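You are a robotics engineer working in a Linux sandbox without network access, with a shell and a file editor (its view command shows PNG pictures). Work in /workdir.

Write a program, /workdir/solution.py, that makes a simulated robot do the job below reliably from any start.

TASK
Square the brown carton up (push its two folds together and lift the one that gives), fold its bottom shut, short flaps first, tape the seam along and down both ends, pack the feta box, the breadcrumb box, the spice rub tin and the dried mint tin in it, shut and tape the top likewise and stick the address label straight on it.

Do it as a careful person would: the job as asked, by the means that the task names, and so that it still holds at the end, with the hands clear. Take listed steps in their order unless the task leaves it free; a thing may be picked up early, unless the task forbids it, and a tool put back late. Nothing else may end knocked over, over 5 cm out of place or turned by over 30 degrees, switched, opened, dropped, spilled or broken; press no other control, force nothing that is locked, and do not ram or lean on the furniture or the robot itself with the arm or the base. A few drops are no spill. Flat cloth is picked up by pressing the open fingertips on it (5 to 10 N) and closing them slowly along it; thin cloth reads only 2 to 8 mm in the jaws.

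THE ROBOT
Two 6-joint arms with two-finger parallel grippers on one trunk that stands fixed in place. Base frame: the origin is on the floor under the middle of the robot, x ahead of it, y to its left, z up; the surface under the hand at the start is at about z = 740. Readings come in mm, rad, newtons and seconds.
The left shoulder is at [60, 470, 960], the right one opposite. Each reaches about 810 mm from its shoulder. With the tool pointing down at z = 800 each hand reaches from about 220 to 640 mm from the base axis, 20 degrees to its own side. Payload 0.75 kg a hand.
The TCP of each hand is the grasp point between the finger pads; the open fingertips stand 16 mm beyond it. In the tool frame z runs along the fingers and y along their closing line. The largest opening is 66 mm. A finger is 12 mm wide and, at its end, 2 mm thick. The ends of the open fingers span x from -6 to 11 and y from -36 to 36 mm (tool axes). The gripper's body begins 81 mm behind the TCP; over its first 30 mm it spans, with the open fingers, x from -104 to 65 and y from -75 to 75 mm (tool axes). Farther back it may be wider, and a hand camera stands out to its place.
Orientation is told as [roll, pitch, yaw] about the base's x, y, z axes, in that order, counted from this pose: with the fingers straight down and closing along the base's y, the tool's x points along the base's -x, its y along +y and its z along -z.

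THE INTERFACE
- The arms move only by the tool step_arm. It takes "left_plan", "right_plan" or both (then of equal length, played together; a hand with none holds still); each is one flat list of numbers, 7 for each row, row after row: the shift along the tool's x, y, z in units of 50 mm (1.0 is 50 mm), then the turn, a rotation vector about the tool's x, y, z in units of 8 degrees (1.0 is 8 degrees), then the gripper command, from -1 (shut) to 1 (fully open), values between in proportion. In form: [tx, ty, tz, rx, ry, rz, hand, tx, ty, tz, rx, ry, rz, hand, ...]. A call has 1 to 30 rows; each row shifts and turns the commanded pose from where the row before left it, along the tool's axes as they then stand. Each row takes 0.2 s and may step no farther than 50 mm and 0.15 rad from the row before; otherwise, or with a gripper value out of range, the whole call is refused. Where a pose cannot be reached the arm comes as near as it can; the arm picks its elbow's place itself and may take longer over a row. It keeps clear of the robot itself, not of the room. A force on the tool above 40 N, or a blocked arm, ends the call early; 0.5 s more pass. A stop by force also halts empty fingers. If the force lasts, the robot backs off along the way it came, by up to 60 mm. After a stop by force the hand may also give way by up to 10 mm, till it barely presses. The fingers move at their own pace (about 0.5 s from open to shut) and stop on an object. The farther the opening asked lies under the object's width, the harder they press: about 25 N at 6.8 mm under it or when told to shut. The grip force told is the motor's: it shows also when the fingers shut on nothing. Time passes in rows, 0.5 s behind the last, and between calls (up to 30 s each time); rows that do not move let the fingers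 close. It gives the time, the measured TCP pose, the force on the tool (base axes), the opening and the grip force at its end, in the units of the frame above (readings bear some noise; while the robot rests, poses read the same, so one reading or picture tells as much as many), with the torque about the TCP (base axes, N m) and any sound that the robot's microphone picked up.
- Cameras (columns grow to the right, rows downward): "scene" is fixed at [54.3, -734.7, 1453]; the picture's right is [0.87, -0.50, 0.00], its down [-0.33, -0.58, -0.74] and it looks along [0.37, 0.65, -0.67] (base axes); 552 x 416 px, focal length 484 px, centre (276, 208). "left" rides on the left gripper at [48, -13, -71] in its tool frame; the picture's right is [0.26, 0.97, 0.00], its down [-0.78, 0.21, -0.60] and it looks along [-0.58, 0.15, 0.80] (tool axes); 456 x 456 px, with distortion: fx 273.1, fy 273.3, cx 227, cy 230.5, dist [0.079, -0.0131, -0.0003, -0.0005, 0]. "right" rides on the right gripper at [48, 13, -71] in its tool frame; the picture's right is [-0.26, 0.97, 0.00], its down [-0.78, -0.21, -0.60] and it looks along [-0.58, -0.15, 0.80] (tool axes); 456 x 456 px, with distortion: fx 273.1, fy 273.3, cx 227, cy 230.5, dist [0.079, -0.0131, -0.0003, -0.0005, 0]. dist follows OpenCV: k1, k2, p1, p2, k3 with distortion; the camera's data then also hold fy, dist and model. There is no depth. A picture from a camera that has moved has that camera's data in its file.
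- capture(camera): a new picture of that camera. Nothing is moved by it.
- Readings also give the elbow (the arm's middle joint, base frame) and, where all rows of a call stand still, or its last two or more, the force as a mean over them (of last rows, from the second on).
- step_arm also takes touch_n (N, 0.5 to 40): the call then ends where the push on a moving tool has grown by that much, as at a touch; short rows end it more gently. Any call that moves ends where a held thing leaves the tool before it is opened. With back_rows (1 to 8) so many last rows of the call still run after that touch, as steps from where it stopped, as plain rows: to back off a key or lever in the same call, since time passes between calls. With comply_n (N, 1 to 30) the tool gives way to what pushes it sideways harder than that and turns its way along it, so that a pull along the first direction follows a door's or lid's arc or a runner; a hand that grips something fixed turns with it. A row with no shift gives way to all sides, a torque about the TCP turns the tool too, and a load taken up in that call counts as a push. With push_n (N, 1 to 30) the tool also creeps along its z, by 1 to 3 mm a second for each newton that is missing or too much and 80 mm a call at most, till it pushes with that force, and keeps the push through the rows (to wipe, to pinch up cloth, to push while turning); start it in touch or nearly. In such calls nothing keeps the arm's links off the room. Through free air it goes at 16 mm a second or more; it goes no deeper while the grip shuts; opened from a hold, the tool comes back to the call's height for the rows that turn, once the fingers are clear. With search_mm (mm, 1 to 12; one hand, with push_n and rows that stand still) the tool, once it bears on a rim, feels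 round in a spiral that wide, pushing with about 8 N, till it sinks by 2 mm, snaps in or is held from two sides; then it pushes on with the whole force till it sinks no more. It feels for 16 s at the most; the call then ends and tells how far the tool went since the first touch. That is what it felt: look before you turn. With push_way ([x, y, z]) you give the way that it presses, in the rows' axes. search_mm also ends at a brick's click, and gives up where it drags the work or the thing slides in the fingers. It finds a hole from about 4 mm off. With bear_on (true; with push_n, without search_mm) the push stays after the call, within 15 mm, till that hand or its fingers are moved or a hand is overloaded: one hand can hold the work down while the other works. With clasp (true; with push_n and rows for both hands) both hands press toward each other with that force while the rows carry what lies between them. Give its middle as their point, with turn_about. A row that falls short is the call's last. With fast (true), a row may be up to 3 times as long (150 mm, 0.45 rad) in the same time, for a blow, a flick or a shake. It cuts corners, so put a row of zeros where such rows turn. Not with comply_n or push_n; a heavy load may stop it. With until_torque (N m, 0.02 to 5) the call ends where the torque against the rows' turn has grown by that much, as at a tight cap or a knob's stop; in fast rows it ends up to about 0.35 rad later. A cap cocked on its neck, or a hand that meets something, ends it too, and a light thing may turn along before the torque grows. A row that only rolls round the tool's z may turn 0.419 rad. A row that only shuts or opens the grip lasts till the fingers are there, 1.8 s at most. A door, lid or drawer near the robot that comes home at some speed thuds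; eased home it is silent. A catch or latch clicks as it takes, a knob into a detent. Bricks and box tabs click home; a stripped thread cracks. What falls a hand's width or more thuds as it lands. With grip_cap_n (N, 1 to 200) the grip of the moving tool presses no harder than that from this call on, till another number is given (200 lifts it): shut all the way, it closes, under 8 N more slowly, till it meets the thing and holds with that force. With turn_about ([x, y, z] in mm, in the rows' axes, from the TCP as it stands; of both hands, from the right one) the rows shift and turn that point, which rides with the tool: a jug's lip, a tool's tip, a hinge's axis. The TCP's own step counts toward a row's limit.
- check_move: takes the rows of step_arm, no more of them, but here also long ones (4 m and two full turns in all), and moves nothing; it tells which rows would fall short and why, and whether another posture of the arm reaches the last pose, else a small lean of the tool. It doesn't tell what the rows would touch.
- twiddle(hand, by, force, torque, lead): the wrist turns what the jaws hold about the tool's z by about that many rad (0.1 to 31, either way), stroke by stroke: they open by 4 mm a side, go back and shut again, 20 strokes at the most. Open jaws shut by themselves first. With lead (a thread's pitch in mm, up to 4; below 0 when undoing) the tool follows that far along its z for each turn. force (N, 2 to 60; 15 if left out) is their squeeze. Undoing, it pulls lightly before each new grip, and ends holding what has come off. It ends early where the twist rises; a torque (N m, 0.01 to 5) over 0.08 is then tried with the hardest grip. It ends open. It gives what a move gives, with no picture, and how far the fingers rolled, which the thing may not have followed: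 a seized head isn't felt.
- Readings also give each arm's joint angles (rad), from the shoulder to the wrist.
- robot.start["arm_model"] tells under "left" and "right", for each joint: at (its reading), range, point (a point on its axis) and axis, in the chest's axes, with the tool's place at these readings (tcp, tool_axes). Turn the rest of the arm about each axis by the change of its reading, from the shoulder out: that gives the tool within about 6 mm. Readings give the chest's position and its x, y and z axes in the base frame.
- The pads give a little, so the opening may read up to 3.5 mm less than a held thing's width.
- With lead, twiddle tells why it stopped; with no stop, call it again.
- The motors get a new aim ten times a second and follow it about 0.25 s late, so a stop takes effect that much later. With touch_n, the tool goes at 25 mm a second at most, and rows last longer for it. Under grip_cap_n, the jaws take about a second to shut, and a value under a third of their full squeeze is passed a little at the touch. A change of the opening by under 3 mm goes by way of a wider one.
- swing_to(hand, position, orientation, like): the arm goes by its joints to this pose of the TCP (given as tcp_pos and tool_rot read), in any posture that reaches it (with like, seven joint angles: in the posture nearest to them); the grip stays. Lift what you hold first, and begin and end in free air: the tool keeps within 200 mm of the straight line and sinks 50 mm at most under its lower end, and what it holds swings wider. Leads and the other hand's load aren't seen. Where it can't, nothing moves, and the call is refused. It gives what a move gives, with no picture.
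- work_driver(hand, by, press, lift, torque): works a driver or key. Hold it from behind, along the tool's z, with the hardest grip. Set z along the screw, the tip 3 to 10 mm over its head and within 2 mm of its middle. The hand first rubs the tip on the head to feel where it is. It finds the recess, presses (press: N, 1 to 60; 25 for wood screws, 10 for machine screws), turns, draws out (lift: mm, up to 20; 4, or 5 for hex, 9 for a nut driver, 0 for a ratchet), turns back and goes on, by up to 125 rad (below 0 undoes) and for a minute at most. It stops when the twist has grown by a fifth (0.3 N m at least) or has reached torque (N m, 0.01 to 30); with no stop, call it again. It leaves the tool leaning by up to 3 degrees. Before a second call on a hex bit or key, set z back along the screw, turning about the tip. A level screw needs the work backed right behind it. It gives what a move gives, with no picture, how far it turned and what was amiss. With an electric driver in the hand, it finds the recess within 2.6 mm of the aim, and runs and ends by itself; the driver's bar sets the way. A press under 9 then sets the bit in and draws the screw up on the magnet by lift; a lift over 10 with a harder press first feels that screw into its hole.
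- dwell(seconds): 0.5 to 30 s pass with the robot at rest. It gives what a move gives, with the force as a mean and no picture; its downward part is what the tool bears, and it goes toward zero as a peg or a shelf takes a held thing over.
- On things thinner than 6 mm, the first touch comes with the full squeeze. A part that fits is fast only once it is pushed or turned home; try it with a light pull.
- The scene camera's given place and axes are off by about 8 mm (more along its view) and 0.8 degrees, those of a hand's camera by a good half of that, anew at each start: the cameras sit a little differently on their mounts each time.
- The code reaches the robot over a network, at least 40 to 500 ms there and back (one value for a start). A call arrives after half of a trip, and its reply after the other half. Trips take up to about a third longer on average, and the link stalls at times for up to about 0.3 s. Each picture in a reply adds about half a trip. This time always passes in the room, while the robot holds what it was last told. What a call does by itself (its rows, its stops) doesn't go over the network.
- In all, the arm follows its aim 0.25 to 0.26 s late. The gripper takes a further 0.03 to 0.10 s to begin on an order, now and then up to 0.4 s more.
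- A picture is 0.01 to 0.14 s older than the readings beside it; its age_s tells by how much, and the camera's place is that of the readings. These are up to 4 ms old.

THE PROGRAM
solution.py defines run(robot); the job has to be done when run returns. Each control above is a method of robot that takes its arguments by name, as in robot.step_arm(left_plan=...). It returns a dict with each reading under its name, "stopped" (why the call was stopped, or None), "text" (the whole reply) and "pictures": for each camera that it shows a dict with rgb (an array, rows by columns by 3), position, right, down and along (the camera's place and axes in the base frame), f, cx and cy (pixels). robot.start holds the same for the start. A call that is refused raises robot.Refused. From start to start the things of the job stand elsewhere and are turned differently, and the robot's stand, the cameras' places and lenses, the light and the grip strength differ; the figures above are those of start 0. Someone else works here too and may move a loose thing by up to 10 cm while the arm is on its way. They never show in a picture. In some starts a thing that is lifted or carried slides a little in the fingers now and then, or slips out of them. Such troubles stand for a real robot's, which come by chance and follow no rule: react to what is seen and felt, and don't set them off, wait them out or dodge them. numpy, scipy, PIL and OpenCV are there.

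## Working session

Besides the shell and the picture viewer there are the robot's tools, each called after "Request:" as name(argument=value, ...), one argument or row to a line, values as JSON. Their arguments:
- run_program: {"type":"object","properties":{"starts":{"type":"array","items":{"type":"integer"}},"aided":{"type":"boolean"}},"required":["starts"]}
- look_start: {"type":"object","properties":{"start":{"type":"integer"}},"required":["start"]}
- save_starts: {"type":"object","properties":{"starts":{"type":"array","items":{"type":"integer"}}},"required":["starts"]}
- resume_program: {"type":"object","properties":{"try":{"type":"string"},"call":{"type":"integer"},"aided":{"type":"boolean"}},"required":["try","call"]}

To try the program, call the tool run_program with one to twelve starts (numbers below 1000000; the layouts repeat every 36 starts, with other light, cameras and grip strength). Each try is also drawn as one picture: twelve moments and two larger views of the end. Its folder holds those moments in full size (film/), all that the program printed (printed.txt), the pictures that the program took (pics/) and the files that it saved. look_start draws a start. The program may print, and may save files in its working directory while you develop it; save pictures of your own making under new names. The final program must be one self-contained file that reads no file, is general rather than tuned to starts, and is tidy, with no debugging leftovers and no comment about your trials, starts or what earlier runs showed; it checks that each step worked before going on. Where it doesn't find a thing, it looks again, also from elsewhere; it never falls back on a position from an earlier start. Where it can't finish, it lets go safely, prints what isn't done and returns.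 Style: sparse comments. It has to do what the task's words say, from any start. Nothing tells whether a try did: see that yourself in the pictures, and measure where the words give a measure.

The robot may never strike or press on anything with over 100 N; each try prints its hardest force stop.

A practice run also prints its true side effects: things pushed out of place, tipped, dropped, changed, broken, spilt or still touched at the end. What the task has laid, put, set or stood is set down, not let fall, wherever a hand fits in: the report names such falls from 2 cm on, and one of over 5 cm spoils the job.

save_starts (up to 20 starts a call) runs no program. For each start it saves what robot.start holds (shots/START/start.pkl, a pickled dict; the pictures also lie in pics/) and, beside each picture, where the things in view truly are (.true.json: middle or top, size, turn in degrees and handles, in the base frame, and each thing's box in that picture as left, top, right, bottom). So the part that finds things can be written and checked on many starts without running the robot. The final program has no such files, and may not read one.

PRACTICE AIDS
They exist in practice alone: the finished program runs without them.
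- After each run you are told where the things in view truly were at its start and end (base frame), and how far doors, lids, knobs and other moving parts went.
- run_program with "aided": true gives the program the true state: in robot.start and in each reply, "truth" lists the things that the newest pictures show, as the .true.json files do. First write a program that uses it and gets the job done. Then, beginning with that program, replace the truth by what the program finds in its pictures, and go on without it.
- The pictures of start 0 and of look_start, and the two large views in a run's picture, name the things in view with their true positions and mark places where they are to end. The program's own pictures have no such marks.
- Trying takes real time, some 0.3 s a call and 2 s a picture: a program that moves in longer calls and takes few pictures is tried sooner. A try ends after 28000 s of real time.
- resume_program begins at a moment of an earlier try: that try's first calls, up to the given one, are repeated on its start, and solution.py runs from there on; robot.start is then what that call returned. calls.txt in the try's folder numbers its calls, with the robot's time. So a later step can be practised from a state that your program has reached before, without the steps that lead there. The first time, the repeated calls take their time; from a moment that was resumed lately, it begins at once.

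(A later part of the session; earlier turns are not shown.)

```bash
cd /workdir; cat src/job.py | head -290
```

```text
MID = A([3.75, 0.0, 15.5])
UNDER = A([9.0, 0.0, 15.5])
SHUT = -1.0
RIM = {'lying': 0.0, 'bottom': 177.5, 'top': 100.5}
LID = 8.0
SPREAD = -52.0


class Carton:
    """x runs along the seam to the right, y across it, z up from the short flaps' creases."""

    def __init__(self, centre, turn, side):
        self.centre, self.turn, self.side = A([centre[0], centre[1], TABLE]), turn, side
        self.e, self.n = heading(turn), heading(turn + 90)
        self.axes = rot(EZ, turn)

    def at(self, x, y, z):
        return self.centre + self.axes @ A([x, y, z + RIM[self.side]])

    def boxes(self, above=85.0, wide=167.0):
        shape = span((-119, 119), (-wide / 2, wide / 2), (0, RIM[self.side] + above))
        return [shape.moved(self.centre, self.axes)]

    def shell(self, angle):
        """Walls and flaps of the open carton, the long flaps last and at the angle."""
        walls = [span((-118, 118), (80 * k, 84 * k), (-RIM[self.side], 4)) for k in (-1, 1)]
        walls += [span((115 * k, 119 * k), (-80, 80), z) for k in (-1, 1) for z in ((-RIM[self.side], 0), (0, 80))]
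        return [wall.moved(self.at(0, 0, 0), self.axes) for wall in walls] + [long_flap(self, side, angle) for side in (-1, 1)]


def flap_point(angle, radius, off):
    """Inward and upward from the crease to a point outside a flap that is folded in by the angle; and the way to push."""
    s, c = math.sin(math.radians(angle)), math.cos(math.radians(angle))
    return radius * s - off * c, radius * c + off * s, (c, -s)


def clasp_and_turn(rig, path, lift, squeeze, across, skew=0.0):
    """Carries the carton by its end walls along (middle of the hold, turn, roll, left hand's dip, right hand's tilt)."""
    left, right = rig.left, rig.right

    def left_stop(frame, option, gap=0.0, force=squeeze):
        middle, turn, roll, dip, _ = frame
        e = heading(turn)
        R = rot(EZ, option[1]) @ rot(np.cross(EZ, e), dip * option[2]) @ rot(e, roll + option[0]) @ lean(90, e)
        return at(middle - e * (118.5 + gap + 5 * abs(R[:, 0] @ e)) - rot(e, roll) @ EZ * skew, R, SHUT, e * force, MID)

    def right_stop(frame, option, gap=0.0, force=squeeze):
        middle, turn, roll, _, tilt = frame
        e = heading(turn)
        R = rot(e, roll + across) @ lean(90 - tilt, -e, option)
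        return at(middle + e * (118.5 + gap + 5 * abs(R[:, 0] @ e)), R, grip_for(62), -e * force, MID)

    def above(frame, by):
        return (frame[0] + EZ * by, *frame[1:])

    keys = [path[0], above(path[0], lift[0]), *path[1:-1], above(path[-1], lift[1]), above(path[-1], 10)]
    frames = [tuple(x + (y - x) * t for x, y in zip(a, b)) for a, b in zip(keys, keys[1:])
              for t in np.linspace(0, 1, 2 + int(max(abs(b[1] - a[1]), abs(b[2] - a[2])) / 9))[1:]]
    picks = {}
    lefts = [(r, yaw, k) for yaw in (0, -15, 15) for k in (1, 0.6) for r in (0, 90, 180, -90)]
    for arm, stop, options in ((left, left_stop, lefts), (right, right_stop, (0, 180))):
        ways = {o: [stop(above(path[0], 50), o, 30, 0), stop(path[0], o, 15, 0), *[stop(f, o) for f in frames],
                    stop(path[-1], o, 25, 0)] for o in options}
        picks[arm], q = rig.choose(arm, ways, ('carton', 'arm'))
        rig.travel(arm, q, ways[picks[arm]][0].grip)

    def pair(frame, gap=0.0, force=squeeze):
        return left_stop(frame, picks[left], gap, force), right_stop(frame, picks[right], gap, force)

    rig.both([pair(path[0], 15, 0)], 20)
    rig.settle(left, right, tolerance=2.5)
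    rig.both([pair(path[0], 0, 2), pair(path[0])], 5)
    rig.both([pair(f) for f in frames], 15)
    with contextlib.suppress(Stopped):
        rig.both([pair(path[-1], 0, squeeze * 0.7), pair(above(path[-1], -2), 0, 4)], 4)
    rig.both([pair(path[-1], 14, 0)], 4)
    rig.both([pair(above(path[-1], 30), 35, 0)])


def stand_up(rig, tube, goal):
    start, end = tube.centre + EZ * 113.5, goal.at(0, 30, -46.5)
    middle = (start + end) / 2 * [1, 1, 0] + EZ * (TABLE + 205)
    path = [(start, tube.turn, 0, 24, 10), (middle, (tube.turn + goal.turn) / 2, -50, 0, 15), (end, goal.turn, -90, 10, 26)]
    clasp_and_turn(rig, path, (70, 30), 12, 90, 6)
    rig.world['carton'] = goal.boxes()


def turn_over(rig, box, goal):
    start, end = box.at(0, 0, -70), goal.at(0, 0, -23)
    middle = (start + end) / 2 * [1, 1, 0] + EZ * 950
    path = [(start, box.turn, 0, 20, 26), (middle, -70, 90, 0, 0), (end, goal.turn, 180, 20, -26)]
    clasp_and_turn(rig, path, (70, 90), 15, 0)
    rig.world['carton'] = goal.boxes()


def long_flap(box, side, angle):
    return span((-117, 117), (-2, 2), (0, 81)).moved(box.at(0, side * 82, 4), box.axes @ rot(EX, side * angle))


def fold_short_flaps(rig, box):
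    """Leaves the left hand pinning the left flap, and the carton with it."""
    left, right = rig.left, rig.right

    def fold(side, R, angle, off=4.0, force=0.0):
        inward, up, _ = flap_point(angle, np.interp(angle, [0, 100], [55, 38]), off)
        return at(box.at(side * (115 - inward), 28 + 4 * side, up), R, SHUT, -EZ * force, UNDER)

    tools = {}
    for arm, side, options in ((left, -1, [(k, h, 0) for k in (58, 64) for h in (0, 10, -10, 20, -20, -30)]),
                               (right, 1, [(k, h, 30) for k in (44, 38) for h in (156, 168, 144)])):
        poses = {(k, h, r): lean(k, heading(box.turn + h), r) for k, h, r in options}
        pick, q = rig.choose(arm, {o: [fold(side, R, 0, 35), fold(side, R, 50), fold(side, R, 110)] for o, R in poses.items()})
        tools[side] = poses[pick]
        rig.travel(arm, q, SHUT)
    rig.both([tuple(fold(s, tools[s], 0, 16) for s in (-1, 1))], 15)
    rig.settle(left, right, tolerance=2.0)
    rig.both([tuple(fold(s, tools[s], a) for s in (-1, 1)) for a in range(0, 101, 10)], 10)
    rig.go(left, fold(-1, tools[-1], 110, force=15), speed=4)
    rig.go(right, *[fold(1, tools[1], a, 7) for a in (85, 70, 55)], fold(1, tools[1], 55, 30), speed=12)


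def crease_short_flap(rig, box, side):
    """Holds the flap far down for a while, so that it stays flat."""
    right = rig.right

    def press(roll, angle, off=6.0, force=0.0):
        inward, up, (a, b) = flap_point(angle, np.interp(angle, [100, 155], [40, 31]), off)
        R = lean(np.interp(angle, [100, 155], [24, 13]), -side * box.e, roll)
        return at(box.at(side * (115 - inward), 0, up), R, SHUT, (EZ * b - side * box.e * a) * force, MID)

    ways = {roll: [press(roll, 55, 25), press(roll, 100), press(roll, 155)] for roll in (45, -45, 135, -135)}
    roll, q = rig.choose(right, ways, ('carton', 'table'), enough=7)
    rig.travel(right, q, SHUT, but=['carton'])
    rig.settle(right, tolerance=2.0)
    rig.go(right, *[press(roll, a, force=5) for a in range(55, 156, 10)], speed=10)
    rig.call('dwell', seconds=7)
    rig.go(right, *[press(roll, a, 8) for a in range(145, 70, -10)], speed=8)
    rig.go(right, right.here()._replace(p=right.target[0] + EZ * 70))


def unpin(rig, box):
    p, R = rig.left.target
    rig.go(rig.left, Stop(p + EZ * 14, R), Stop(p + EZ * 45 - box.e * 10, R), Stop(p + EZ * 60 - box.e * 80, R), speed=12)


def back_left_wall(rig, box):
    left = rig.left
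    ways = {(k, h): [at(box.at(-118.5 - gap, 0, -22), lean(k, heading(box.turn + h)), SHUT, tip=MID) for gap in (45, 12, 1)]
            for k in (90, 82) for h in (0, 15, -15)}
    pick, q = rig.choose(left, ways)
    rig.travel(left, q, SHUT, but=['carton'])
    rig.go(left, ways[pick][1])
    rig.settle(left, tolerance=2.0)
    rig.go(left, ways[pick][2], speed=6)


def long_flap_stop(box, side, R, angle, off=0.0, force=None):
    outside = np.interp(angle, [-60, 0, 90], [10, 5, 3.5]) + off
    inward, up, (a, b) = flap_point(angle, np.interp(angle, [-60, 0, 90], [80, 68, 58]), outside)
    force = np.interp(angle, [-50, 0, 25, 90], [1, 2, 5, 5]) if force is None else force
    return at(box.at(-50 - 4 * side, side * (80 - inward), up + 4.3), R, SHUT, (EZ * b - side * box.n * a) * force, A([6, 0, 15.5]))


def reach_long_flap(rig, box, side, start):
    """Takes a hand to the outside of its flap; returns the tool's axes."""
    arm = rig.left if side > 0 else rig.right
    options = [(k, h) for k in (56, 62, 68) for h in (-14, -4, -24, -34, 4)] if side > 0 else [(48, 163), (42, 150)]
    ways = {}
    for k, h in options:
        R = lean(k, heading(box.turn + h))
        ready = long_flap_stop(box, side, R, start, 22, 0)
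        ways[k, h] = [ready._replace(p=ready.p + EZ * 45), ready] + [long_flap_stop(box, side, R, a) for a in (start, 45, 90)]
    pick, q = rig.choose(arm, ways, ('carton', 'flaps', 'table', 'arm'))
    rig.travel(arm, q, SHUT, but=['carton'])
    rig.go(arm, ways[pick][1])
    rig.settle(arm, tolerance=2.0)
    return ways[pick][1].R


def release_long_flaps(rig, box, back, front):
    rig.call('dwell', seconds=5)
    rig.both([(long_flap_stop(box, 1, back, a, 5, 0), long_flap_stop(box, -1, front, a, 5, 0)) for a in range(88, 40, -9)], 9)
    rig.both([tuple(Stop(arm.target[0] + EZ * 40 + box.e * s, arm.target[1]) for arm, s in ((rig.left, -20), (rig.right, 90)))])
    rig.world['carton'] = box.boxes(55)


def fold_flaps(rig, box, start):
    """Short flaps first; the long ones begin at the angle start."""
    rig.world['carton'], rig.world['flaps'] = box.boxes(), [long_flap(box, side, start) for side in (-1, 1)]
    fold_short_flaps(rig, box)
    crease_short_flap(rig, box, 1)
    rig.tell('right')
    unpin(rig, box)
    back_left_wall(rig, box)
    crease_short_flap(rig, box, -1)
    rig.tell('left')
    rig.go(rig.left, Stop(rig.left.target[0] - box.e * 30, rig.left.target[1]))
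    rig.world['flaps'] += box.boxes(LID)
    front, back = [reach_long_flap(rig, box, side, start) for side in (-1, 1)]
    del rig.world['flaps']
    rig.tell('ready')
    rig.both([(long_flap_stop(box, 1, back, a), long_flap_stop(box, -1, front, a)) for a in np.linspace(start, 90, 12)], 10)
    release_long_flaps(rig, box, back, front)


def hold_seam(rig, box):
    left = rig.left
    ways = {(k, h): [at(box.at(-58, 0, z), lean(k, heading(box.turn + h)), 1.0, tip=UNDER) for z in (85, LID)]
            for k in (54, 60) for h in (0, 8, -8, 16, -16, -25)}
    pick, q = rig.choose(left, ways)
    rig.travel(left, q, 1.0)
    rig.settle(left, tolerance=2.0)
    down = ways[pick][1]
    rig.go(left, down._replace(push=-EZ * 10), down._replace(push=-EZ * 22), speed=9)
    rig.world['carton'] = box.boxes(LID)


ROLLER = A([141.0, -47.5, 0.0])
HOLD = A([-42.0, -16.5, -7.0])
GUN_GRIP = tool_axes([math.sin(math.radians(40)), 0, -math.cos(math.radians(40))], y=-EY)
GUN_PLAY = 0.002
GUN_SHAPE = [span((-18, 89), (-43, 63), (-29, 29)), span((-153, -18), (-28, -5), (-17, 17)), span((89, 153), (-60, -5), (-29, 29))]


class Gun:
    """The tape gun: x runs from the handle to the roller, z through the roll. It lies at home."""

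    def __init__(self, centre, turn):
        self.home = A([centre[0], centre[1], TABLE + 29]), rot(EZ, turn)
        self.hold, self.grip = HOLD, GUN_GRIP

    def boxes(self):
        return [box.moved(*self.home) for box in GUN_SHAPE]

    def over_home(self, height, force=0.0):
        centre, axes = self.home
        return Stop(centre + axes @ self.hold + EZ * height, axes @ self.grip, None, -EZ * force)

    def correct(self, shift, droop):
        """Takes in that the roller lies so far along z, and that the nose has sunk by the angle."""
        back = rot(EY, -droop)
        self.hold, self.grip = ROLLER + back @ (self.hold - ROLLER - EZ * shift), back @ self.grip

    def load(self, arm):
        arm.load, arm.tip = (0.45, (A([10, 0, 0]) - self.hold) @ self.grip), (ROLLER - self.hold) @ self.grip
        arm.held = (np.vstack([box.edges(25) for box in GUN_SHAPE]) - self.hold) @ self.grip

    def at(self, box, x, z, tilt, along=0.0, up=0.0):
        """The roller at x, z over the lid, the handle tilted ahead, pushing along the run and up."""
        ahead, g = -box.e, math.radians(tilt)
        down, side = -EZ * math.cos(g) - ahead * math.sin(g), np.cross(EZ, ahead)
        axes, push = np.column_stack([down, np.cross(side, down), side]), ahead * along + EZ * up
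        twist = GUN_PLAY * np.cross(ROLLER - self.hold, push @ axes)[2]
        return Stop(box.at(x, 0, LID + z) + axes @ (self.hold - ROLLER), axes @ rot(EZ, twist) @ self.grip, None, push)

    def run(self, box, *points):
        return [self.at(box, *point) for point in points]


def take_gun(rig, gun):
    right = rig.right
    rig.travel(right, rig.choose(right, {0: [gun.over_home(100), gun.over_home(0)]}, ('gun', 'table'))[1], grip_for(48))
    rig.look(right)
    rig.go(right, gun.over_home(45))
    rig.settle(right)
    rig.look(right)
    rig.go(right, gun.over_home(0), speed=10)
    rig.settle(right)
    rig.fingers(right, 0)
    if not 17 < right.opening < 26:
        raise Failed('the tape gun is not in the hand')
    gun.load(right)
    del rig.world['gun']
    rig.go(right, gun.over_home(100), speed=15)


def put_gun_back(rig, gun):
    right = rig.right
    rig.travel(right, rig.choose(right, {0: [gun.over_home(90), gun.over_home(0)]}, ('table',))[1], speed=24)
    rig.go(right, gun.over_home(35), speed=15)
    rig.settle(right, tolerance=2.5)
    rig.go(right, gun.over_home(0, 3), speed=6)
    right.unload()
    rig.go(right, gun.over_home(0))
    rig.fingers(right, 44)
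    rig.go(right, gun.over_home(45), speed=12)
    rig.go(right, gun.over_home(100))
    rig.world['gun'] = gun.boxes()
```

```bash
cd /workdir; cat src/job.py | tail -n +291
```

```text
def tape_colour(view):
    hue, sat, val = cv2.split(cv2.cvtColor(view.rgb, cv2.COLOR_RGB2HSV).astype(np.float32))
    return np.clip((sat - 130) / 50, 0, 1) * (hue > 6) * (hue < 24) * (val > 25)


def gun_error(view, gun, pose):
    """How far the roller lies off along its axle, and the droop, from the tape's edges; None if unseen."""
    p, R = pose
    rows = A([(141, -59), (135, -58), (126, -56), (55, -39), (45, -42), (35, -43), (20, -41)], float)
    z = np.arange(-90.0, 91)
    points = np.dstack([np.repeat(rows[:, None], len(z), 1), np.tile(z, (len(rows), 1))])
    seen = view.sample(tape_colour(view), p + (points - gun.hold) @ gun.grip @ R.T)
    band = np.r_[[-1 / 20] * 10, [0] * 2, [1 / 45] * 45, [0] * 2, [-1 / 20] * 10]
    fits = [np.convolve(row, band, 'same') for row in seen]
    shift, droop = np.meshgrid(np.arange(-55, 30, 0.5), np.arange(-8, 20, 0.25))
    score = np.mean([np.interp(shift + (141 - x) * np.sin(np.radians(droop)), z, fit) for x, fit in zip(rows[:, 0], fits)], 0)
    score -= 0.0004 * np.abs(shift + 175 * np.sin(np.radians(droop)))
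    if score.max() < 0.55:
        return None
    best = score > score.max() - 0.03
    return shift[best].mean(), droop[best].mean()


def pin_aside(rig, box):
    left = rig.left
    rig.world['lane'] = [span((-330, 120), (-32, 32), (-100, 260)).moved(box.at(0, 0, 0), box.axes)]
    ways = {(k, h): [at(box.at(-62, 58, z), lean(k, heading(box.turn + h)), SHUT, tip=UNDER) for z in (LID + 25, LID)]
            for h in (-46, -38, -54, -30) for k in (56, 62)}
    pick, q = rig.choose(left, ways)
    del rig.world['lane']
    p, R = left.target
    rig.go(left, Stop(p + EZ * 10, R), Stop(p + EZ * 30, R), speed=10)
    rig.play({left: left.swing([q], 25, SHUT)})
    rig.settle(left, tolerance=2.0)
    rig.go(left, ways[pick][1]._replace(push=-EZ * 20), speed=8)


def aim_gun(rig, box, gun):
    right = rig.right
    way = [gun.at(box, 155, 45, 5), gun.at(box, 131, -50, 5), gun.at(box, 0, 12, 22), gun.at(box, -118, 12, 34), gun.at(box, -131, -60, 80)]
    rig.travel(right, rig.choose(right, {0: way}, ('carton', 'table', 'arm', 'leaflet'))[1], speed=24)
    for x, z in ((155, 45), (155, 45), (130, 70), (100, 50)):
        rig.go(right, gun.at(box, x, z, 5), speed=12)
        rig.settle(right, tolerance=2.5)
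        error = gun_error(rig.look(rig.left), gun, right.pose)
        print('gun error', error)
        if error:
            gun.correct(*error)
            gun.load(right)
            if abs(error[0]) < 8:
                return
    raise Failed('the roller of the tape gun is not in sight')


def start_tape(rig, box, gun):
    right = rig.right
    rig.go(right, gun.at(box, 155, 30, 5), gun.at(box, 152, -50, 5), speed=14)
    for press in (8, 11, 13):
        rig.settle(right, tolerance=2.5)
        rig.heard.clear()
        rig.go(right, gun.at(box, 130.5, -50, 5, press), speed=5, rest=2)
        rig.go(right, gun.at(box, 130.5, -10, 5, press, 4), speed=6)
        if 'rip' in rig.heard:
            return
        rig.go(right, gun.at(box, 150, -10, 5), gun.at(box, 150, -50, 5), speed=10)
    raise Failed('the tape does not take')


def draw_tape(rig, box, gun):
    """Over the near edge, along the seam and down the far end; tells whether the strip is in one piece."""
    right = rig.right
    rig.go(right, *gun.run(box, (127, 4, 5, 8, 1), (122, 15, 5, 8), (112, 14, 6, 6, -3), (102, 12, 8, 4, -11)), speed=4)
    rig.go(right, gun.at(box, 35, 12, 12, 4, -11), speed=9)
    pin_aside(rig, box)
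    rig.go(right, *gun.run(box, (-50, 12, 15, 4, -11), (-100, 12, 18, 3, -9)), speed=9)
    level = right.pose[0][2] - right.target[0][2]
    for x in range(-113, -145, -5):
        rig.go(right, gun.at(box, x, 12, 19, 3, -9), speed=5)
        if right.pose[0][2] - right.target[0][2] < level - 6:
            break
    rig.go(right, *gun.run(box, (-131, 3, 30, -1, -7), (-130.5, -2, 50, -5, -5), (-130.5, -4, 75, -7, -4),
                           (-130.5, -18, 77, -10, -4), (-130.5, -50, 77, -12, -3)), speed=7, turn=4, rest=1)
    whole = 'snap' not in rig.heard
    rig.heard.clear()
    rig.go(right, *gun.run(box, (-131, -48, 60, -6), (-165, -50, 52), (-170, 60, 52)), speed=10, turn=4, rest=2)
    for z in (90, 130):
        if whole and 'snap' not in rig.heard:
            rig.go(right, gun.at(box, -170, z, 45), speed=10, rest=4)
    if whole and 'snap' not in rig.heard:
        raise Failed('the tape is not cut')
    return whole


def withdraw(rig, arm, shift):
    p, R = arm.target
    rig.go(arm, Stop(p + unit(shift) * 10, R), Stop(p + shift, R), speed=15)


def spread_long_flaps(rig, box):
    """Bends both long flaps outward, to let a hand in."""
    def stop(side, R, angle, off=0.0, force=0.0):
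        inward, up, (a, b) = flap_point(angle, np.interp(angle, [-85, 0], [58, 64]), -4 - off)
        return at(box.at(-40 - 4 * side, side * (80 - inward), up + 4.3), R, SHUT, (side * box.n * a - EZ * b) * force, MID)

    rig.world['carton'] = box.shell(0)[:6]
    tools = {}
    for arm, side, options in ((rig.left, 1, [(k, h) for k in (46, 52, 58, 40) for h in (0, 10, -10, 20, -20)]),
                               (rig.right, -1, [(k, h) for k in (20, 30, 10) for h in (180, 160, 135, 90)])):
        ways = {}
        for k, h in options:
            R = lean(k, heading(box.turn + h))
            ready = stop(side, R, 0, 18)
            ways[k, h] = [ready._replace(p=ready.p + EZ * 50), ready] + [stop(side, R, a) for a in (0, -45, -90)]
        pick, q = rig.choose(arm, ways, ('arm',))
        tools[side] = ways[pick][1].R
        rig.travel(arm, q, SHUT)

    def pair(*args):
        return tuple(stop(side, tools[side], *args) for side in (1, -1))

    rig.both([pair(0, 18)], 15)
    rig.settle(rig.left, rig.right, tolerance=2.0)
    rig.both([pair(a, 0, 4) for a in range(0, -91, -18)], 10)
    rig.call('dwell', seconds=6)
    rig.both([pair(a, 6) for a in (-75, -60, -45)], 9)
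    rig.both([tuple(Stop(arm.target[0] + EZ * 70, arm.target[1]) for arm in (rig.left, rig.right))])
    rig.world['carton'] = box.shell(SPREAD)


class Item:
    """One of the goods; foot is the middle of its underside, turn the heading of its length."""

    def __init__(self, name, colour, size):
        self.name, self.colour, self.size, self.round = name, colour, A(size, float), size[0] == size[1]
        self.foot, self.turn = None, 0.0

    def boxes(self):
        return [Box(self.foot + EZ * self.size[2] / 2, rot(EZ, self.turn), self.size)]

    def headings(self):
        return [self.turn + k for k in (range(0, 360, 30) if self.round else (0, 180))]

    def hold(self, foot, toward, grip, height=0.0, force=0.0):
        """The hand's stop for the item at foot; grip is its lean and how far ahead of the middle it holds."""
        return Stop(foot + EZ * (self.size[2] - 2 + height) + heading(toward) * grip[1], lean(grip[0], heading(toward)), None, -EZ * force)

    def way(self, foot, toward, grip, height=90):
        return [self.hold(foot, toward, grip, z)._replace(grip=1.0) for z in (height, 0)]


def pick_up(rig, arm, item, toward, grip):
    rig.travel(arm, rig.choose(arm, {0: item.way(item.foot, toward, grip)}, (item.name, 'table'))[1], 1.0)
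    rig.refind(arm, item)
    rig.go(arm, item.hold(item.foot, toward, grip, 40))
    rig.refind(arm, item)
    rig.go(arm, item.hold(item.foot, toward, grip, 32))
    rig.settle(arm)
    rig.go(arm, item.hold(item.foot, toward, grip), speed=10)
    rig.fingers(arm, 0)
    if abs(arm.opening - item.size[1] + 1) > 5:
        raise Failed(f'the {item.name} is not in the hand')
    p, R = arm.target
    arm.load, arm.held = (0.12, A([0, 0, 15.0])), (item.boxes()[0].edges() - p) @ R
    del rig.world[item.name]
    rig.go(arm, item.hold(item.foot, toward, grip, 70), speed=18)


def set_down(rig, arm, item, foot, toward, grip, approach=()):
    """Lowers the item by the offsets in approach to its place, and lets go."""
    stops = [item.hold(foot + offset, toward, grip) for offset in approach or (EZ * 70, EZ * 14)]
    rig.travel(arm, rig.choose(arm, {0: stops}, ('table', 'carton'))[1], speed=30)
    for stop in stops[1:]:
        rig.go(arm, stop, speed=18)
        rig.settle(arm, tolerance=1.6)
    rig.go(arm, item.hold(foot, toward, grip, -1, 4), speed=5)
    arm.unload()
    rig.go(arm, item.hold(foot, toward, grip)._replace(grip=1.0), rest=2)
    item.foot, item.turn = foot, toward
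    rig.go(arm, item.hold(foot, toward, grip, 25), stops[0], speed=15)
    rig.world[item.name] = item.boxes()


def relay(rig, item, grips):
    """The left hand sets the item where the right one can take it."""
    left, right = rig.left, rig.right
    others = [box for name, parts in rig.world.items() if name != item.name for box in parts]
    takes = []
    for k in (0, 15, -15, 30):
        takes += [(k, h) for h in item.headings() if rig.rate(left, item.way(item.foot, h, (k, 0)), (item.name, 'table', 'arm'))[0] > 8][:1]
    spots = [A([x, y, TABLE]) for x in (305, 330, 360, 400, 440) for y in range(-90, 121, 15)]
    room = [clearance(spot[None] + EZ * 4, others) for spot in spots]
    for spot, free in sorted(zip(spots, room), key=lambda pair: abs(pair[0][1] - 20) + pair[0][0] - 3 * min(pair[1], 80)):
        for h in (60, 90, 30, 120, 0) if free > item.size[0] / 2 + 16 else ():
            if rig.rate(right, item.way(spot, h, grips[0]), (item.name, 'table', 'arm'))[0] < 10:
                continue
            for k, toward in takes:
                for end in [h + 180, h] + [h - 90, h - 135] * item.round:
                    if rig.rate(left, item.way(spot, end, (k, 0), 70), (item.name, 'table', 'arm'))[0] > 10:
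                        rig.travel(right, PARKED)
                        pick_up(rig, left, item, toward, (k, 0))
                        set_down(rig, left, item, spot, end, (k, 0))
                        item.turn = h
                        return
    raise Failed(f'there is no place to hand the {item.name} over')


def pack(rig, box, item, y, height):
    """Sets the item in the carton, y from its middle and at a height over its floor."""
    right, toward = rig.right, box.turn + 90
    foot, inward = box.at(0, y, 4 + height - RIM['top']), -np.sign(y) * box.n
    options = [(k, 0) for k in (0, 8, 13, 18)] if item.round else [(k, d) for d in (0, 12, 20, 26) for k in (0, 8, 15)]
    rated = [(rig.rate(right, item.way(foot, toward, grip, 60), ('table', 'arm'))[0], grip) for grip in options]
    grips = [grip for score, grip in sorted(rated, key=lambda pair: -min(pair[0], 11)) if score > max(rated)[0] - 4 or score > 8]
    for _ in range(2):
        for grip, h in ((grip, h) for grip in grips[:4] for h in item.headings()):
            if rig.rate(right, item.way(item.foot, h, grip), (item.name, 'table', 'arm'))[0] > 8:
                rig.travel(rig.left, PARKED)
                pick_up(rig, right, item, h, grip)
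                rim = RIM['top'] - 4 - height
                over = [EZ * (rim + 85) + inward * 14, EZ * (rim + 14) + inward * 14, EZ * (rim - 6) + inward * 12, EZ * (rim - 10)]
                set_down(rig, right, item, foot, toward, grip, over + [EZ * 12] * int(rim > 30))
                return
        relay(rig, item, grips)
    raise Failed(f'the {item.name} is out of reach')


def take_label(rig, middle, ahead):
    """Pinches the end that stands out of the feeder and peels the label off; returns the hand's roll."""
    left = rig.left

    def stop(roll, k, along, up, opening):
        return at(middle + ahead * (along - 57) + EZ * up, lean(k, ahead, roll), grip_for(opening), tip=MID)

    ways = {(roll, k): [stop(roll, k, -45, 25, 32), stop(roll, k, -15, -2, 32), stop(roll, k, 16, -2, 32), stop(roll, k, 10, 110, 0)]
            for k in (72, 64, 56) for roll in (90, -90)}
    (roll, k), q = rig.choose(left, ways, ('feeder', 'label', 'address', 'arm'))
    rig.travel(left, q, grip_for(32))
    rig.go(left, stop(roll, k, -15, -2, 32), speed=15)
    rig.settle(left)
    rig.go(left, stop(roll, k, 16, -2, 32), speed=8)
    rig.settle(left)
    rig.tell('around')
    rig.fingers(left, 0)
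    rig.tell('pinched')
    for along, up in ((14, 15), (10, 45), (10, 80), (0, 120)):
        rig.go(left, stop(roll, k, along, up, 0), speed=6)
        rig.tell(f'peel{up}')
    return roll
```

```bash
cd /workdir; cat src/see.py; cat src/calib.py
```

```text
def look_at(rig, arm, target, distance, options):
    """A picture of the target, clear of the fingers, from the first good (lean, heading, roll)."""
    sight = camera_frame(arm.hand)[0] + unit([-0.33, -0.08 * SIDE[arm.hand], 0.94]) * distance
    poses = {(k, h, roll): lean(k, heading(h), roll) for k, h, roll in options}
    ways = {option: [Stop(target - R @ sight, R, 1.0)] * 2 for option, R in poses.items()}
    rig.travel(arm, rig.choose(arm, ways, (), enough=15)[1], 1.0, speed=42, rest=1)
    return rig.look(arm)


def placed_at(points, poses):
    """The points, turned and shifted by each of the poses (x, y, degrees)."""
    poses = np.asarray(poses, float)
    poses = poses.reshape(poses.shape[:-1] + (1,) * (points.ndim - 1) + (3,))
    c, s = np.cos(np.radians(poses[..., 2])), np.sin(np.radians(poses[..., 2]))
    x, y, z = np.moveaxis(points, -1, 0)
    return np.stack(np.broadcast_arrays(poses[..., 0] + c * x - s * y, poses[..., 1] + s * x + c * y, z), -1)


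def pose_grid(pose, reach, step):
    lines = [c + np.arange(-(r // s), r // s + 1) * s for c, r, s in zip(pose, reach, step)]
    return np.stack(np.meshgrid(*lines), -1).reshape(-1, 3)


def climb(score, pose, step, rounds):
    """The best pose nearby and its score, by ever smaller steps."""
    step = A(step, float)
    for _ in range(rounds):
        for _ in range(12):
            poses = np.vstack([pose, pose_grid(pose, step, step + (step == 0))])
            scores = score(poses)
            pose = poses[scores.argmax()]
            if scores.argmax() == 0:
                break
        step /= 2
    return pose, scores.max()


@functools.lru_cache(16)
def edge_maps(view, spread):
    """How much more than its surroundings each pixel looks like an edge, for eight directions."""
    light = np.log(cv2.GaussianBlur(view.rgb.astype(np.float32), (0, 0), 0.9) + 12)
    gx, gy = cv2.Sobel(light, -1, 1, 0) / 8, cv2.Sobel(light, -1, 0, 1) / 8
    steps = [np.linalg.norm(gy * math.cos(a) - gx * math.sin(a), axis=2) for a in np.arange(8) * math.pi / 8]
    free = cv2.erode(finger_mask(view), np.ones((9 + spread,) * 2), borderValue=0) > 0
    maps = []
    for across, along in zip(steps, steps[4:] + steps[:4]):
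        edge = np.maximum(across - 0.7 * along, 0)
        edge = cv2.dilate(edge / (edge + 0.035), np.ones((spread, spread)))
        maps.append((edge - cv2.blur(edge, (25 + 2 * spread,) * 2)) * free)
    return A(maps)


def edge_score(views, lines, poses, spread=1, gap=9.0):
    """How well the lines (pairs of points) lie on edges in the pictures, for each pose."""
    pieces = [np.linspace(a, b, 2 + int(np.linalg.norm(b - a) / gap)) for a, b in lines]
    first = np.concatenate([np.arange(len(p)) < len(p) - 1 for p in pieces]).nonzero()[0]
    P, total, seen = placed_at(np.vstack(pieces), poses), 0.0, 0.0
    for view in views:
        uv = view.project(P)
        (du, dv), (u, v) = np.moveaxis(uv[:, first + 1] - uv[:, first], -1, 0), np.moveaxis(uv[:, first + 1] + uv[:, first], -1, 0) / 2
        way = np.round(np.arctan2(dv, du) * 8 / math.pi) % 8
        found = map_coordinates(edge_maps(view, spread), [way, v, u], order=int(spread == 1))
        total, seen = total + found.sum(1), seen + (found != 0).sum(1)
    return total / np.maximum(seen, len(first) * (0.4 + 0.3 * len(views)))


def fit_edges(views, lines, guess, reach):
    """The pose within reach of the guess at which the lines fit best, and its score."""
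    size = max(4, round(reach[0] / 16))
    poses = pose_grid(guess, reach, (size, size, size / 2))
    coarse = np.concatenate([edge_score(views, lines, part, size | 1, 22) for part in np.array_split(poses, 1 + len(poses) // 3000)])
    fits = []
    for _ in range(6):
        best = poses[coarse.argmax()]
        coarse[(np.abs(poses - best) <= (2 * size, 2 * size, size)).all(1)] = -1
        best = climb(lambda p: edge_score(views, lines, p, 3), best, (3, 3, 1.5), 1)[0]
        fits.append(climb(lambda p: edge_score(views, lines, p), best, (1.5, 1.5, 0.8), 3))
    return max(fits, key=lambda fit: fit[1])


def mirrored(*lines):
    """The lines with their mirror images in x and y."""
    return np.unique([np.sort(A(line, float) * (i, j, 1), 0) for line in lines for i in (-1, 1) for j in (-1, 1)], axis=0)


FLAT_LINES = np.vstack([mirrored([(-192, 130.5, 747), (192, 130.5, 747)], [(196, -48, 747), (196, 48, 747)], [(193, 54, 747), (193, 128, 747)]),
                        [[(x, 55 * k, 749), (x, 124 * k, 749)] for x in (-37, -32) for k in (-1, 1)]])
TUBE_LINES = mirrored([(-113, 130.5, 907), (113, 130.5, 907)], [(118, -48, 906), (118, 48, 906)], [(114, 54, 907), (114, 128, 907)])


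def carton_lines(side, state):
    """The edges of the standing carton that show from above."""
    z = TABLE + RIM[side]
    lines = [[(118, 83, z - 90), (118, 83, z - 4)]]
    if state == 'shut':
        lines += [[(-114, 83, z + 7), (114, 83, z + 7)], [(117, -80, z + 6), (117, 80, z + 6)]]
    else:
        lines += [[(117, -76, z + 80), (117, 76, z + 80)], [(117, 77, z + 6), (117, 77, z + 78)]]
    if state == 'open':
        lines += [[(-112, 82, z + 84), (112, 82, z + 84)], [(113, 82, z + 10), (113, 82, z + 82)]]
    if state == 'spread':
        lines += [[(-112, 81, z + 4), (112, 81, z + 4)]]
    return mirrored(*lines)


@functools.lru_cache(64)
def tint(view, colour):
    """1 where the picture has the colour, -1 where it hasn't, 0 behind the fingers or in glare."""
    rgb = cv2.blur(view.rgb, (3, 3))
    hue, sat, val = cv2.split(cv2.cvtColor(rgb, cv2.COLOR_RGB2HSV).astype(int))
    chroma = np.ptp(rgb, axis=2)
    wood = np.median(np.r_[hue[(hue > 12) & (hue < 20) & (sat > 70) & (val > 100)], [16] * 3000])
    mask = {'blue': (hue > 98) & (hue < 125) & (chroma > 16) & ((sat > 45) | (val > 130)),
            'yellow': (hue > wood + 2) & (hue < 33) & (chroma > 55) & (sat > 90),
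            'red': ((hue < 8) | (hue > 170)) & (chroma > 35) & (sat > 70),
            'green': (hue > 33) & (hue < 88) & (chroma > 14),
            'white': (val > 150) & (sat < 72)}[colour].astype(np.uint8)
    mask = cv2.morphologyEx(cv2.morphologyEx(mask, cv2.MORPH_OPEN, np.ones((3, 3))), cv2.MORPH_CLOSE, np.ones((7, 7)))
    for patch in cv2.findContours(mask, cv2.RETR_EXTERNAL, cv2.CHAIN_APPROX_SIMPLE)[0]:
        hull = cv2.convexHull(patch)
        if colour != 'white' and cv2.contourArea(patch) > 0.6 * cv2.contourArea(hull):
            cv2.fillConvexPoly(mask, hull, 1)
    known = (cv2.erode(finger_mask(view), np.ones((5, 5))) > 0) & ((val < 240) | (sat > 90))
    return np.where(mask > 0, 1.0, -1.0 * known)


def patches(views, colour, level, near, reach):
    """Places on the level where patches of the colour lie, the largest first."""
    found = []
    for view in views:
        _, _, stats, middles = cv2.connectedComponentsWithStats((tint(view, colour) > 0).astype(np.uint8))
        for pixels, middle in zip(stats[1:, 4], middles[1:]):
            P = view.on_level(middle, level)[0]
            area = pixels * (np.linalg.norm(P - view.p) / view.f[0]) ** 2
            if 500 < area < 16000 and (np.abs(P[:2] - near[:2]) < reach).all():
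                found.append((-area, *P[:2]))
    places = []
    for _, x, y in sorted(found):
        if all(math.hypot(x - a, y - b) > 22 for a, b in places):
            places.append((x, y))
    return places[:8]


def covered(view, sums, solid, poses):
    """The sum over the solid's outline of the map whose running row sums are given."""
    uv = view.project(placed_at(solid, poses))
    ring = uv[:, cv2.convexHull(uv[0].astype(np.float32), returnPoints=False)[:, 0]]
    step = np.roll(ring, -1, 1) - ring
    u, v = np.moveaxis(ring[:, :, None] + step[:, :, None] * np.arange(0.05, 1, 0.1)[:, None], -1, 0)
    return (map_coordinates(sums, [v + 1, u + 0.5], order=1, mode='nearest').mean(2) * step[..., 1]).sum(1)


def prism(x, y, z, round_off=False):
    """Points round a block or an upright cylinder, and round a wider one."""
    a = np.radians(np.arange(0, 360, 20))
    ring = np.column_stack([np.cos(a), np.sin(a)]) if round_off else A([(1, 1), (1, -1), (-1, -1), (-1, 1)])
    middle, half = np.mean([x, y], 1), np.ptp([x, y], axis=1) / 2
    return [A([(*p, level) for p in middle + ring * (half + more) for level in z]) for more in (0, 9)]


def fit_colour(views, colour, prisms, guesses, turn=12.0):
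    """The pose at which the prisms best cover the colour and nothing else; and how well, up to 1."""
    maps = {view: [np.pad(m, 1).cumsum(1) for m in (tint(view, colour), np.abs(tint(view, colour)))] for view in views}
    best = None, 0.0
    for guess in map(A, guesses):
        areas = {}
        for view in views:
            outlines = [placed_at(outer, guess) for _, outer in prisms]
            if ((np.vstack(outlines) - view.p) @ view.R[:, 2]).min() > 25:
                area = sum(cv2.contourArea(cv2.convexHull(view.project(P).astype(np.float32))) for P in outlines)
                if sum(covered(view, maps[view][1], outer, [guess])[0] for _, outer in prisms) > 0.45 * area:
                    areas[view] = area

        def score(poses):
            return sum((2 * covered(view, maps[view][0], inner, poses) - covered(view, maps[view][0], outer, poses)) / area
                       for view, area in areas.items() for inner, outer in prisms) / len(areas)

        if areas:
            best = max(best, climb(score, guess, (8, 8, turn), 5), key=lambda fit: fit[1])
    return best


GOODS = [('feta box', 'blue', (85, 52, 36)), ('breadcrumb box', 'yellow', (90, 50, 40)),
         ('spice rub tin', 'red', (54, 54, 38)), ('dried mint tin', 'green', (50, 50, 42))]
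GUN_RED = [prism((-153, -24), (-26.7, -6.3), (751, 787)), prism((-2, 73), (-27.5, 47.5), (795, 796), True)]
LABEL_LEVEL = 815.0


def find_item(views, colour, size, floor, near, reach):
    (a, b, height), is_round = size, size[0] == size[1]
    shape = [prism((-a / 2, a / 2), (-b / 2, b / 2), (floor, floor + height), is_round)]
    guesses = [(x, y, turn) for x, y in patches(views, colour, floor + 0.7 * height, near, reach) for turn in (0, 60, 120)[:1 if is_round else 3]]
    return fit_colour(views, colour, shape, guesses, 0 if is_round else 12)


def find_gun(views, near, reach):
    guesses = [(*(place - rot(EZ, turn)[:2, :2] @ (35.5, 10)), turn) for place in patches(views, 'red', 797, near, reach) for turn in range(-180, 180, 20)]
    return fit_colour(views, 'red', GUN_RED, guesses, 6)


def find_label(views, near, reach, level=LABEL_LEVEL):
    guesses = [(x, y, turn) for x, y in patches(views, 'white', level, near, reach) for turn in (-55, 5, 65)]
    return fit_colour(views, 'white', [prism((-57, 57), (-38, 38), (level,))], guesses)
ERROR_SPREAD = np.r_[np.radians([1.2, 0.4, 0.5, 2.5, 1.5, 3.0]), [4.0] * 3, np.radians([0.45] * 3), [1.0, 1.0, 2.0]]


def finger_mask(view):
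    """255 where the open fingers leave the picture free."""
    dark = (cv2.blur(view.rgb, (3, 3)).max(2) < 75).astype(np.uint8)
    dark[:150] = 0
    dark = cv2.morphologyEx(dark, cv2.MORPH_OPEN, np.ones((9, 9)))
    _, parts = cv2.connectedComponents(dark)
    border = np.unique(np.r_[parts[:, 0], parts[:, -1], parts[-1]])
    return np.where(np.isin(parts, border[border > 0]), 0, 255).astype(np.uint8)


TOPS = {'blue': 784.0, 'yellow': 788.0, 'red': 786.0, 'green': 790.0, 'white': 815.0}


def colours(view):
    hue, sat, val = cv2.split(cv2.cvtColor(cv2.blur(view.rgb, (2, 2)), cv2.COLOR_RGB2HSV).astype(int))
    lit = val > 50
    return {'white': (sat < 45) & (val > 170),
            'blue': lit & (hue > 98) & (hue < 125) & (sat > 80),
            'yellow': lit & (hue >= 20) & (hue < 32) & (sat > 150),
            'red': lit & ((hue < 6) | (hue > 172)) & (sat > 110),
            'green': lit & (hue > 45) & (hue < 85) & (sat > 70)}


def level_features(view):
    """SIFT features of the picture as laid onto the level of the goods."""
    scale, level, corner = 0.9, 775.0, A([220.0, -700.0])
    grid = np.stack(np.meshgrid(np.arange(620), np.arange(1330)), -1) * scale + corner
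    P = np.dstack([grid, np.full(grid.shape[:2], level)])
    uv = view.project(P).astype(np.float32)
    flat = cv2.remap(cv2.cvtColor(view.rgb, cv2.COLOR_RGB2GRAY), uv, None, cv2.INTER_CUBIC)
    free = cv2.remap(finger_mask(view), uv, None, cv2.INTER_NEAREST)
    free[((P - view.p) @ view.R[:, 2] < 50) | (np.linalg.norm(P - view.p, axis=2) > 620)] = 0
    keys, codes = cv2.SIFT_create(1500, contrastThreshold=0.015).detectAndCompute(flat, cv2.erode(free, np.ones((17, 17))))
    if len(keys) < 10:
        return None
    xy = A([k.pt for k in keys]) * scale + corner
    rays = (np.column_stack([xy, np.full(len(xy), level)]) - view.p) @ view.R
    at = np.clip(view.project(np.column_stack([xy, np.full(len(xy), level)])).astype(int), 0, view.w - 1)
    height = np.full(len(xy), np.nan)
    for name, mask in colours(view).items():
        if name in TOPS:
            height[cv2.blur(mask.astype(np.float32), (15, 15))[at[:, 1], at[:, 0]] > 0.35] = TOPS[name]
    return dict(xy=xy, height=height, seen=rays[:, :2] / rays[:, 2:], codes=codes, angle=A([k.angle for k in keys]))


def feature_tracks(features):
    parent = {}

    def root(a):
        while parent.setdefault(a, a) != a:
            a = parent[a]
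        return a

    matcher = cv2.BFMatcher()
    for i, a in enumerate(features):
        for j, b in enumerate(features[:i]):
            if a is None or b is None:
                continue
            pairs = A([(m.queryIdx, m.trainIdx) for m, n in matcher.knnMatch(a['codes'], b['codes'], 2)
                       if m.distance < 0.75 * n.distance], int).reshape(-1, 2)
            near = np.linalg.norm(a['xy'][pairs[:, 0]] - b['xy'][pairs[:, 1]], axis=1) < 120
            upright = np.abs((a['angle'][pairs[:, 0]] - b['angle'][pairs[:, 1]] + 180) % 360 - 180) < 25
            pairs = pairs[near & upright]
            if len(pairs) < 12:
                continue
            _, good = cv2.findEssentialMat(a['seen'][pairs[:, 0]], b['seen'][pairs[:, 1]], np.eye(3), cv2.RANSAC, 0.99, 0.004)
            if good is not None and good.sum() >= 10:
                for m, n in pairs[good.ravel() > 0]:
                    parent[root((i, m))] = root((j, n))
    groups = {}
    for key in list(parent):
        groups.setdefault(root(key), []).append(key)
    return [g for g in groups.values() if len({i for i, _ in g}) == len(g) > 1]


def camera_jacobian(view):
    """How the camera's place and turn change with the arm's 15 errors."""
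    _, R, P, axes = chain(view.arm.hand, view.shot[0] + view.arm.offset)
    J = np.zeros((6, 15))
    J[:3, :6], J[3:, :6] = np.cross(axes, view.p - view.arm.stand - P).T, axes.T
    J[:3, 6:9] = J[3:, 9:12] = R
    J[:3, 12:] = np.eye(3)
    return J


def adjust(arms, views, features):
    """Fits joint offsets and camera mounts to the features; returns the errors' covariance."""
    tracks = feature_tracks(features)
    if len(tracks) < 30:
        return np.diag(np.tile(ERROR_SPREAD, 2) ** 2)
    cam = A([i for g in tracks for i, _ in g])
    point = A([k for k, g in enumerate(tracks) for _ in g])
    seen = A([features[i]['seen'][m] for g in tracks for i, m in g])
    X = A([[*np.mean([features[i]['xy'][m] for i, m in g], 0), 770.0] for g in tracks])
    height = A([np.median([features[i]['height'][m] for i, m in g]) for g in tracks])
    prior = np.tile(ERROR_SPREAD, 2) ** -2.0
    for scale in (30, 20, 10, 6, 4, 3, 2, 1.5, 1, 1, 0.7, 0.7, 0.6, 0.6):
        JV = np.zeros((len(views), 6, 30))
        for k, view in enumerate(views):
            first = 15 * arms.index(view.arm)
            JV[k, :, first:first + 15] = camera_jacobian(view)
        R, w = A([v.R for v in views])[cam], X[point] - A([v.p for v in views])[cam]
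        Y = np.einsum('nij,ni->nj', R, w)
        Y[:, 2] = np.maximum(Y[:, 2], 30)
        miss = (Y[:, :2] / Y[:, 2:] - seen) * 273
        JX = np.zeros((len(cam), 2, 3))
        JX[:, 0, 0] = JX[:, 1, 1] = 1 / Y[:, 2]
        JX[:, :, 2] = -Y[:, :2] / Y[:, 2:] ** 2
        weight = 2 / np.sqrt(1 + (miss ** 2).sum(1) / scale ** 2)
        JX = 273 * weight[:, None, None] * JX @ R.transpose(0, 2, 1)
        JE = np.concatenate([-JX, np.cross(JX, w[:, None])], 2) @ JV[cam]
        miss *= weight[:, None]
        V, W, g = np.tile(np.eye(3) * 1e-4, (len(X), 1, 1)), np.zeros((len(X), 30, 3)), np.zeros((len(X), 3))
        np.add.at(V, point, JX.transpose(0, 2, 1) @ JX)
        np.add.at(W, point, JE.transpose(0, 2, 1) @ JX)
        np.add.at(g, point, np.einsum('nij,ni->nj', JX, miss))
        if scale < 3:
            above = np.nan_to_num(X[:, 2] - height, nan=1e3)
            firm = 1.5 / (1 + (above / (3 * scale)) ** 2) ** 2
            V[:, 2, 2] += firm
            g[:, 2] += firm * above
        Vi = np.linalg.inv(V)
        errors = np.concatenate([np.r_[a.offset, a.mount, a.stand] for a in arms])
        H = np.einsum('nia,nib->ab', JE, JE) - np.einsum('nak,nbk->ab', W @ Vi, W) + np.diag(prior)
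        step = -np.linalg.solve(H, np.einsum('nia,ni->a', JE, miss) - np.einsum('nak,nk->a', W @ Vi, g) + prior * errors)
        X -= np.einsum('nij,nj->ni', Vi, g + np.einsum('nak,a->nk', W, step))
        for arm, e in zip(arms, (errors + step).reshape(2, 15)):
            arm.goal = arm.goal + e[:6] - arm.offset
            arm.offset, arm.mount, arm.stand = e[:6], e[6:12], e[12:]
        for view in views:
            view.p, view.R = view.arm.camera(view.shot)
    return np.linalg.inv(H)


SURVEY = {'left': [[36, 42, 50, 27, 95, 50], [19, 11, 94, 38, 62, 94], [43, 15, 95, 27, 37, 122],
                   [30, -31, 143, 61, 26, 66], [13, 35, 68, 44, 108, -9], [75, 0, 112, -40, 88, -19]],
          'right': [[27, 37, 57, 52, 84, 67], [39, 17, 79, 23, 47, 136], [62, 50, 33, 2, 63, 136],
                    [58, 23, 90, 44, 25, 50], [58, 38, 48, -25, 73, -81], [72, 45, 46, -34, 111, -21]]}


def calibrate(rig):
    """The hands look at the table from many postures; that tells where they truly are."""
    views = []
    rig.swing_to(rig.right, PARKED)
    rig.swing_to(rig.left, np.radians(SURVEY['left'][0]))
    for arm in (rig.left, rig.right):
        for k, posture in enumerate(SURVEY[arm.hand]):
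            plans = {arm: arm.swing([np.radians(posture)], speed=42)}
            if k == 0 and arm is rig.right:
                plans[rig.left] = rig.left.swing([PARKED], speed=42)
                plans[arm] = arm.wait(4) + plans[arm]
            rig.play(plans, rest=1)
            views.append(rig.look(arm))
    spread = adjust([rig.left, rig.right], views, [level_features(v) for v in views])
    rig.spread = spread
    return views
```

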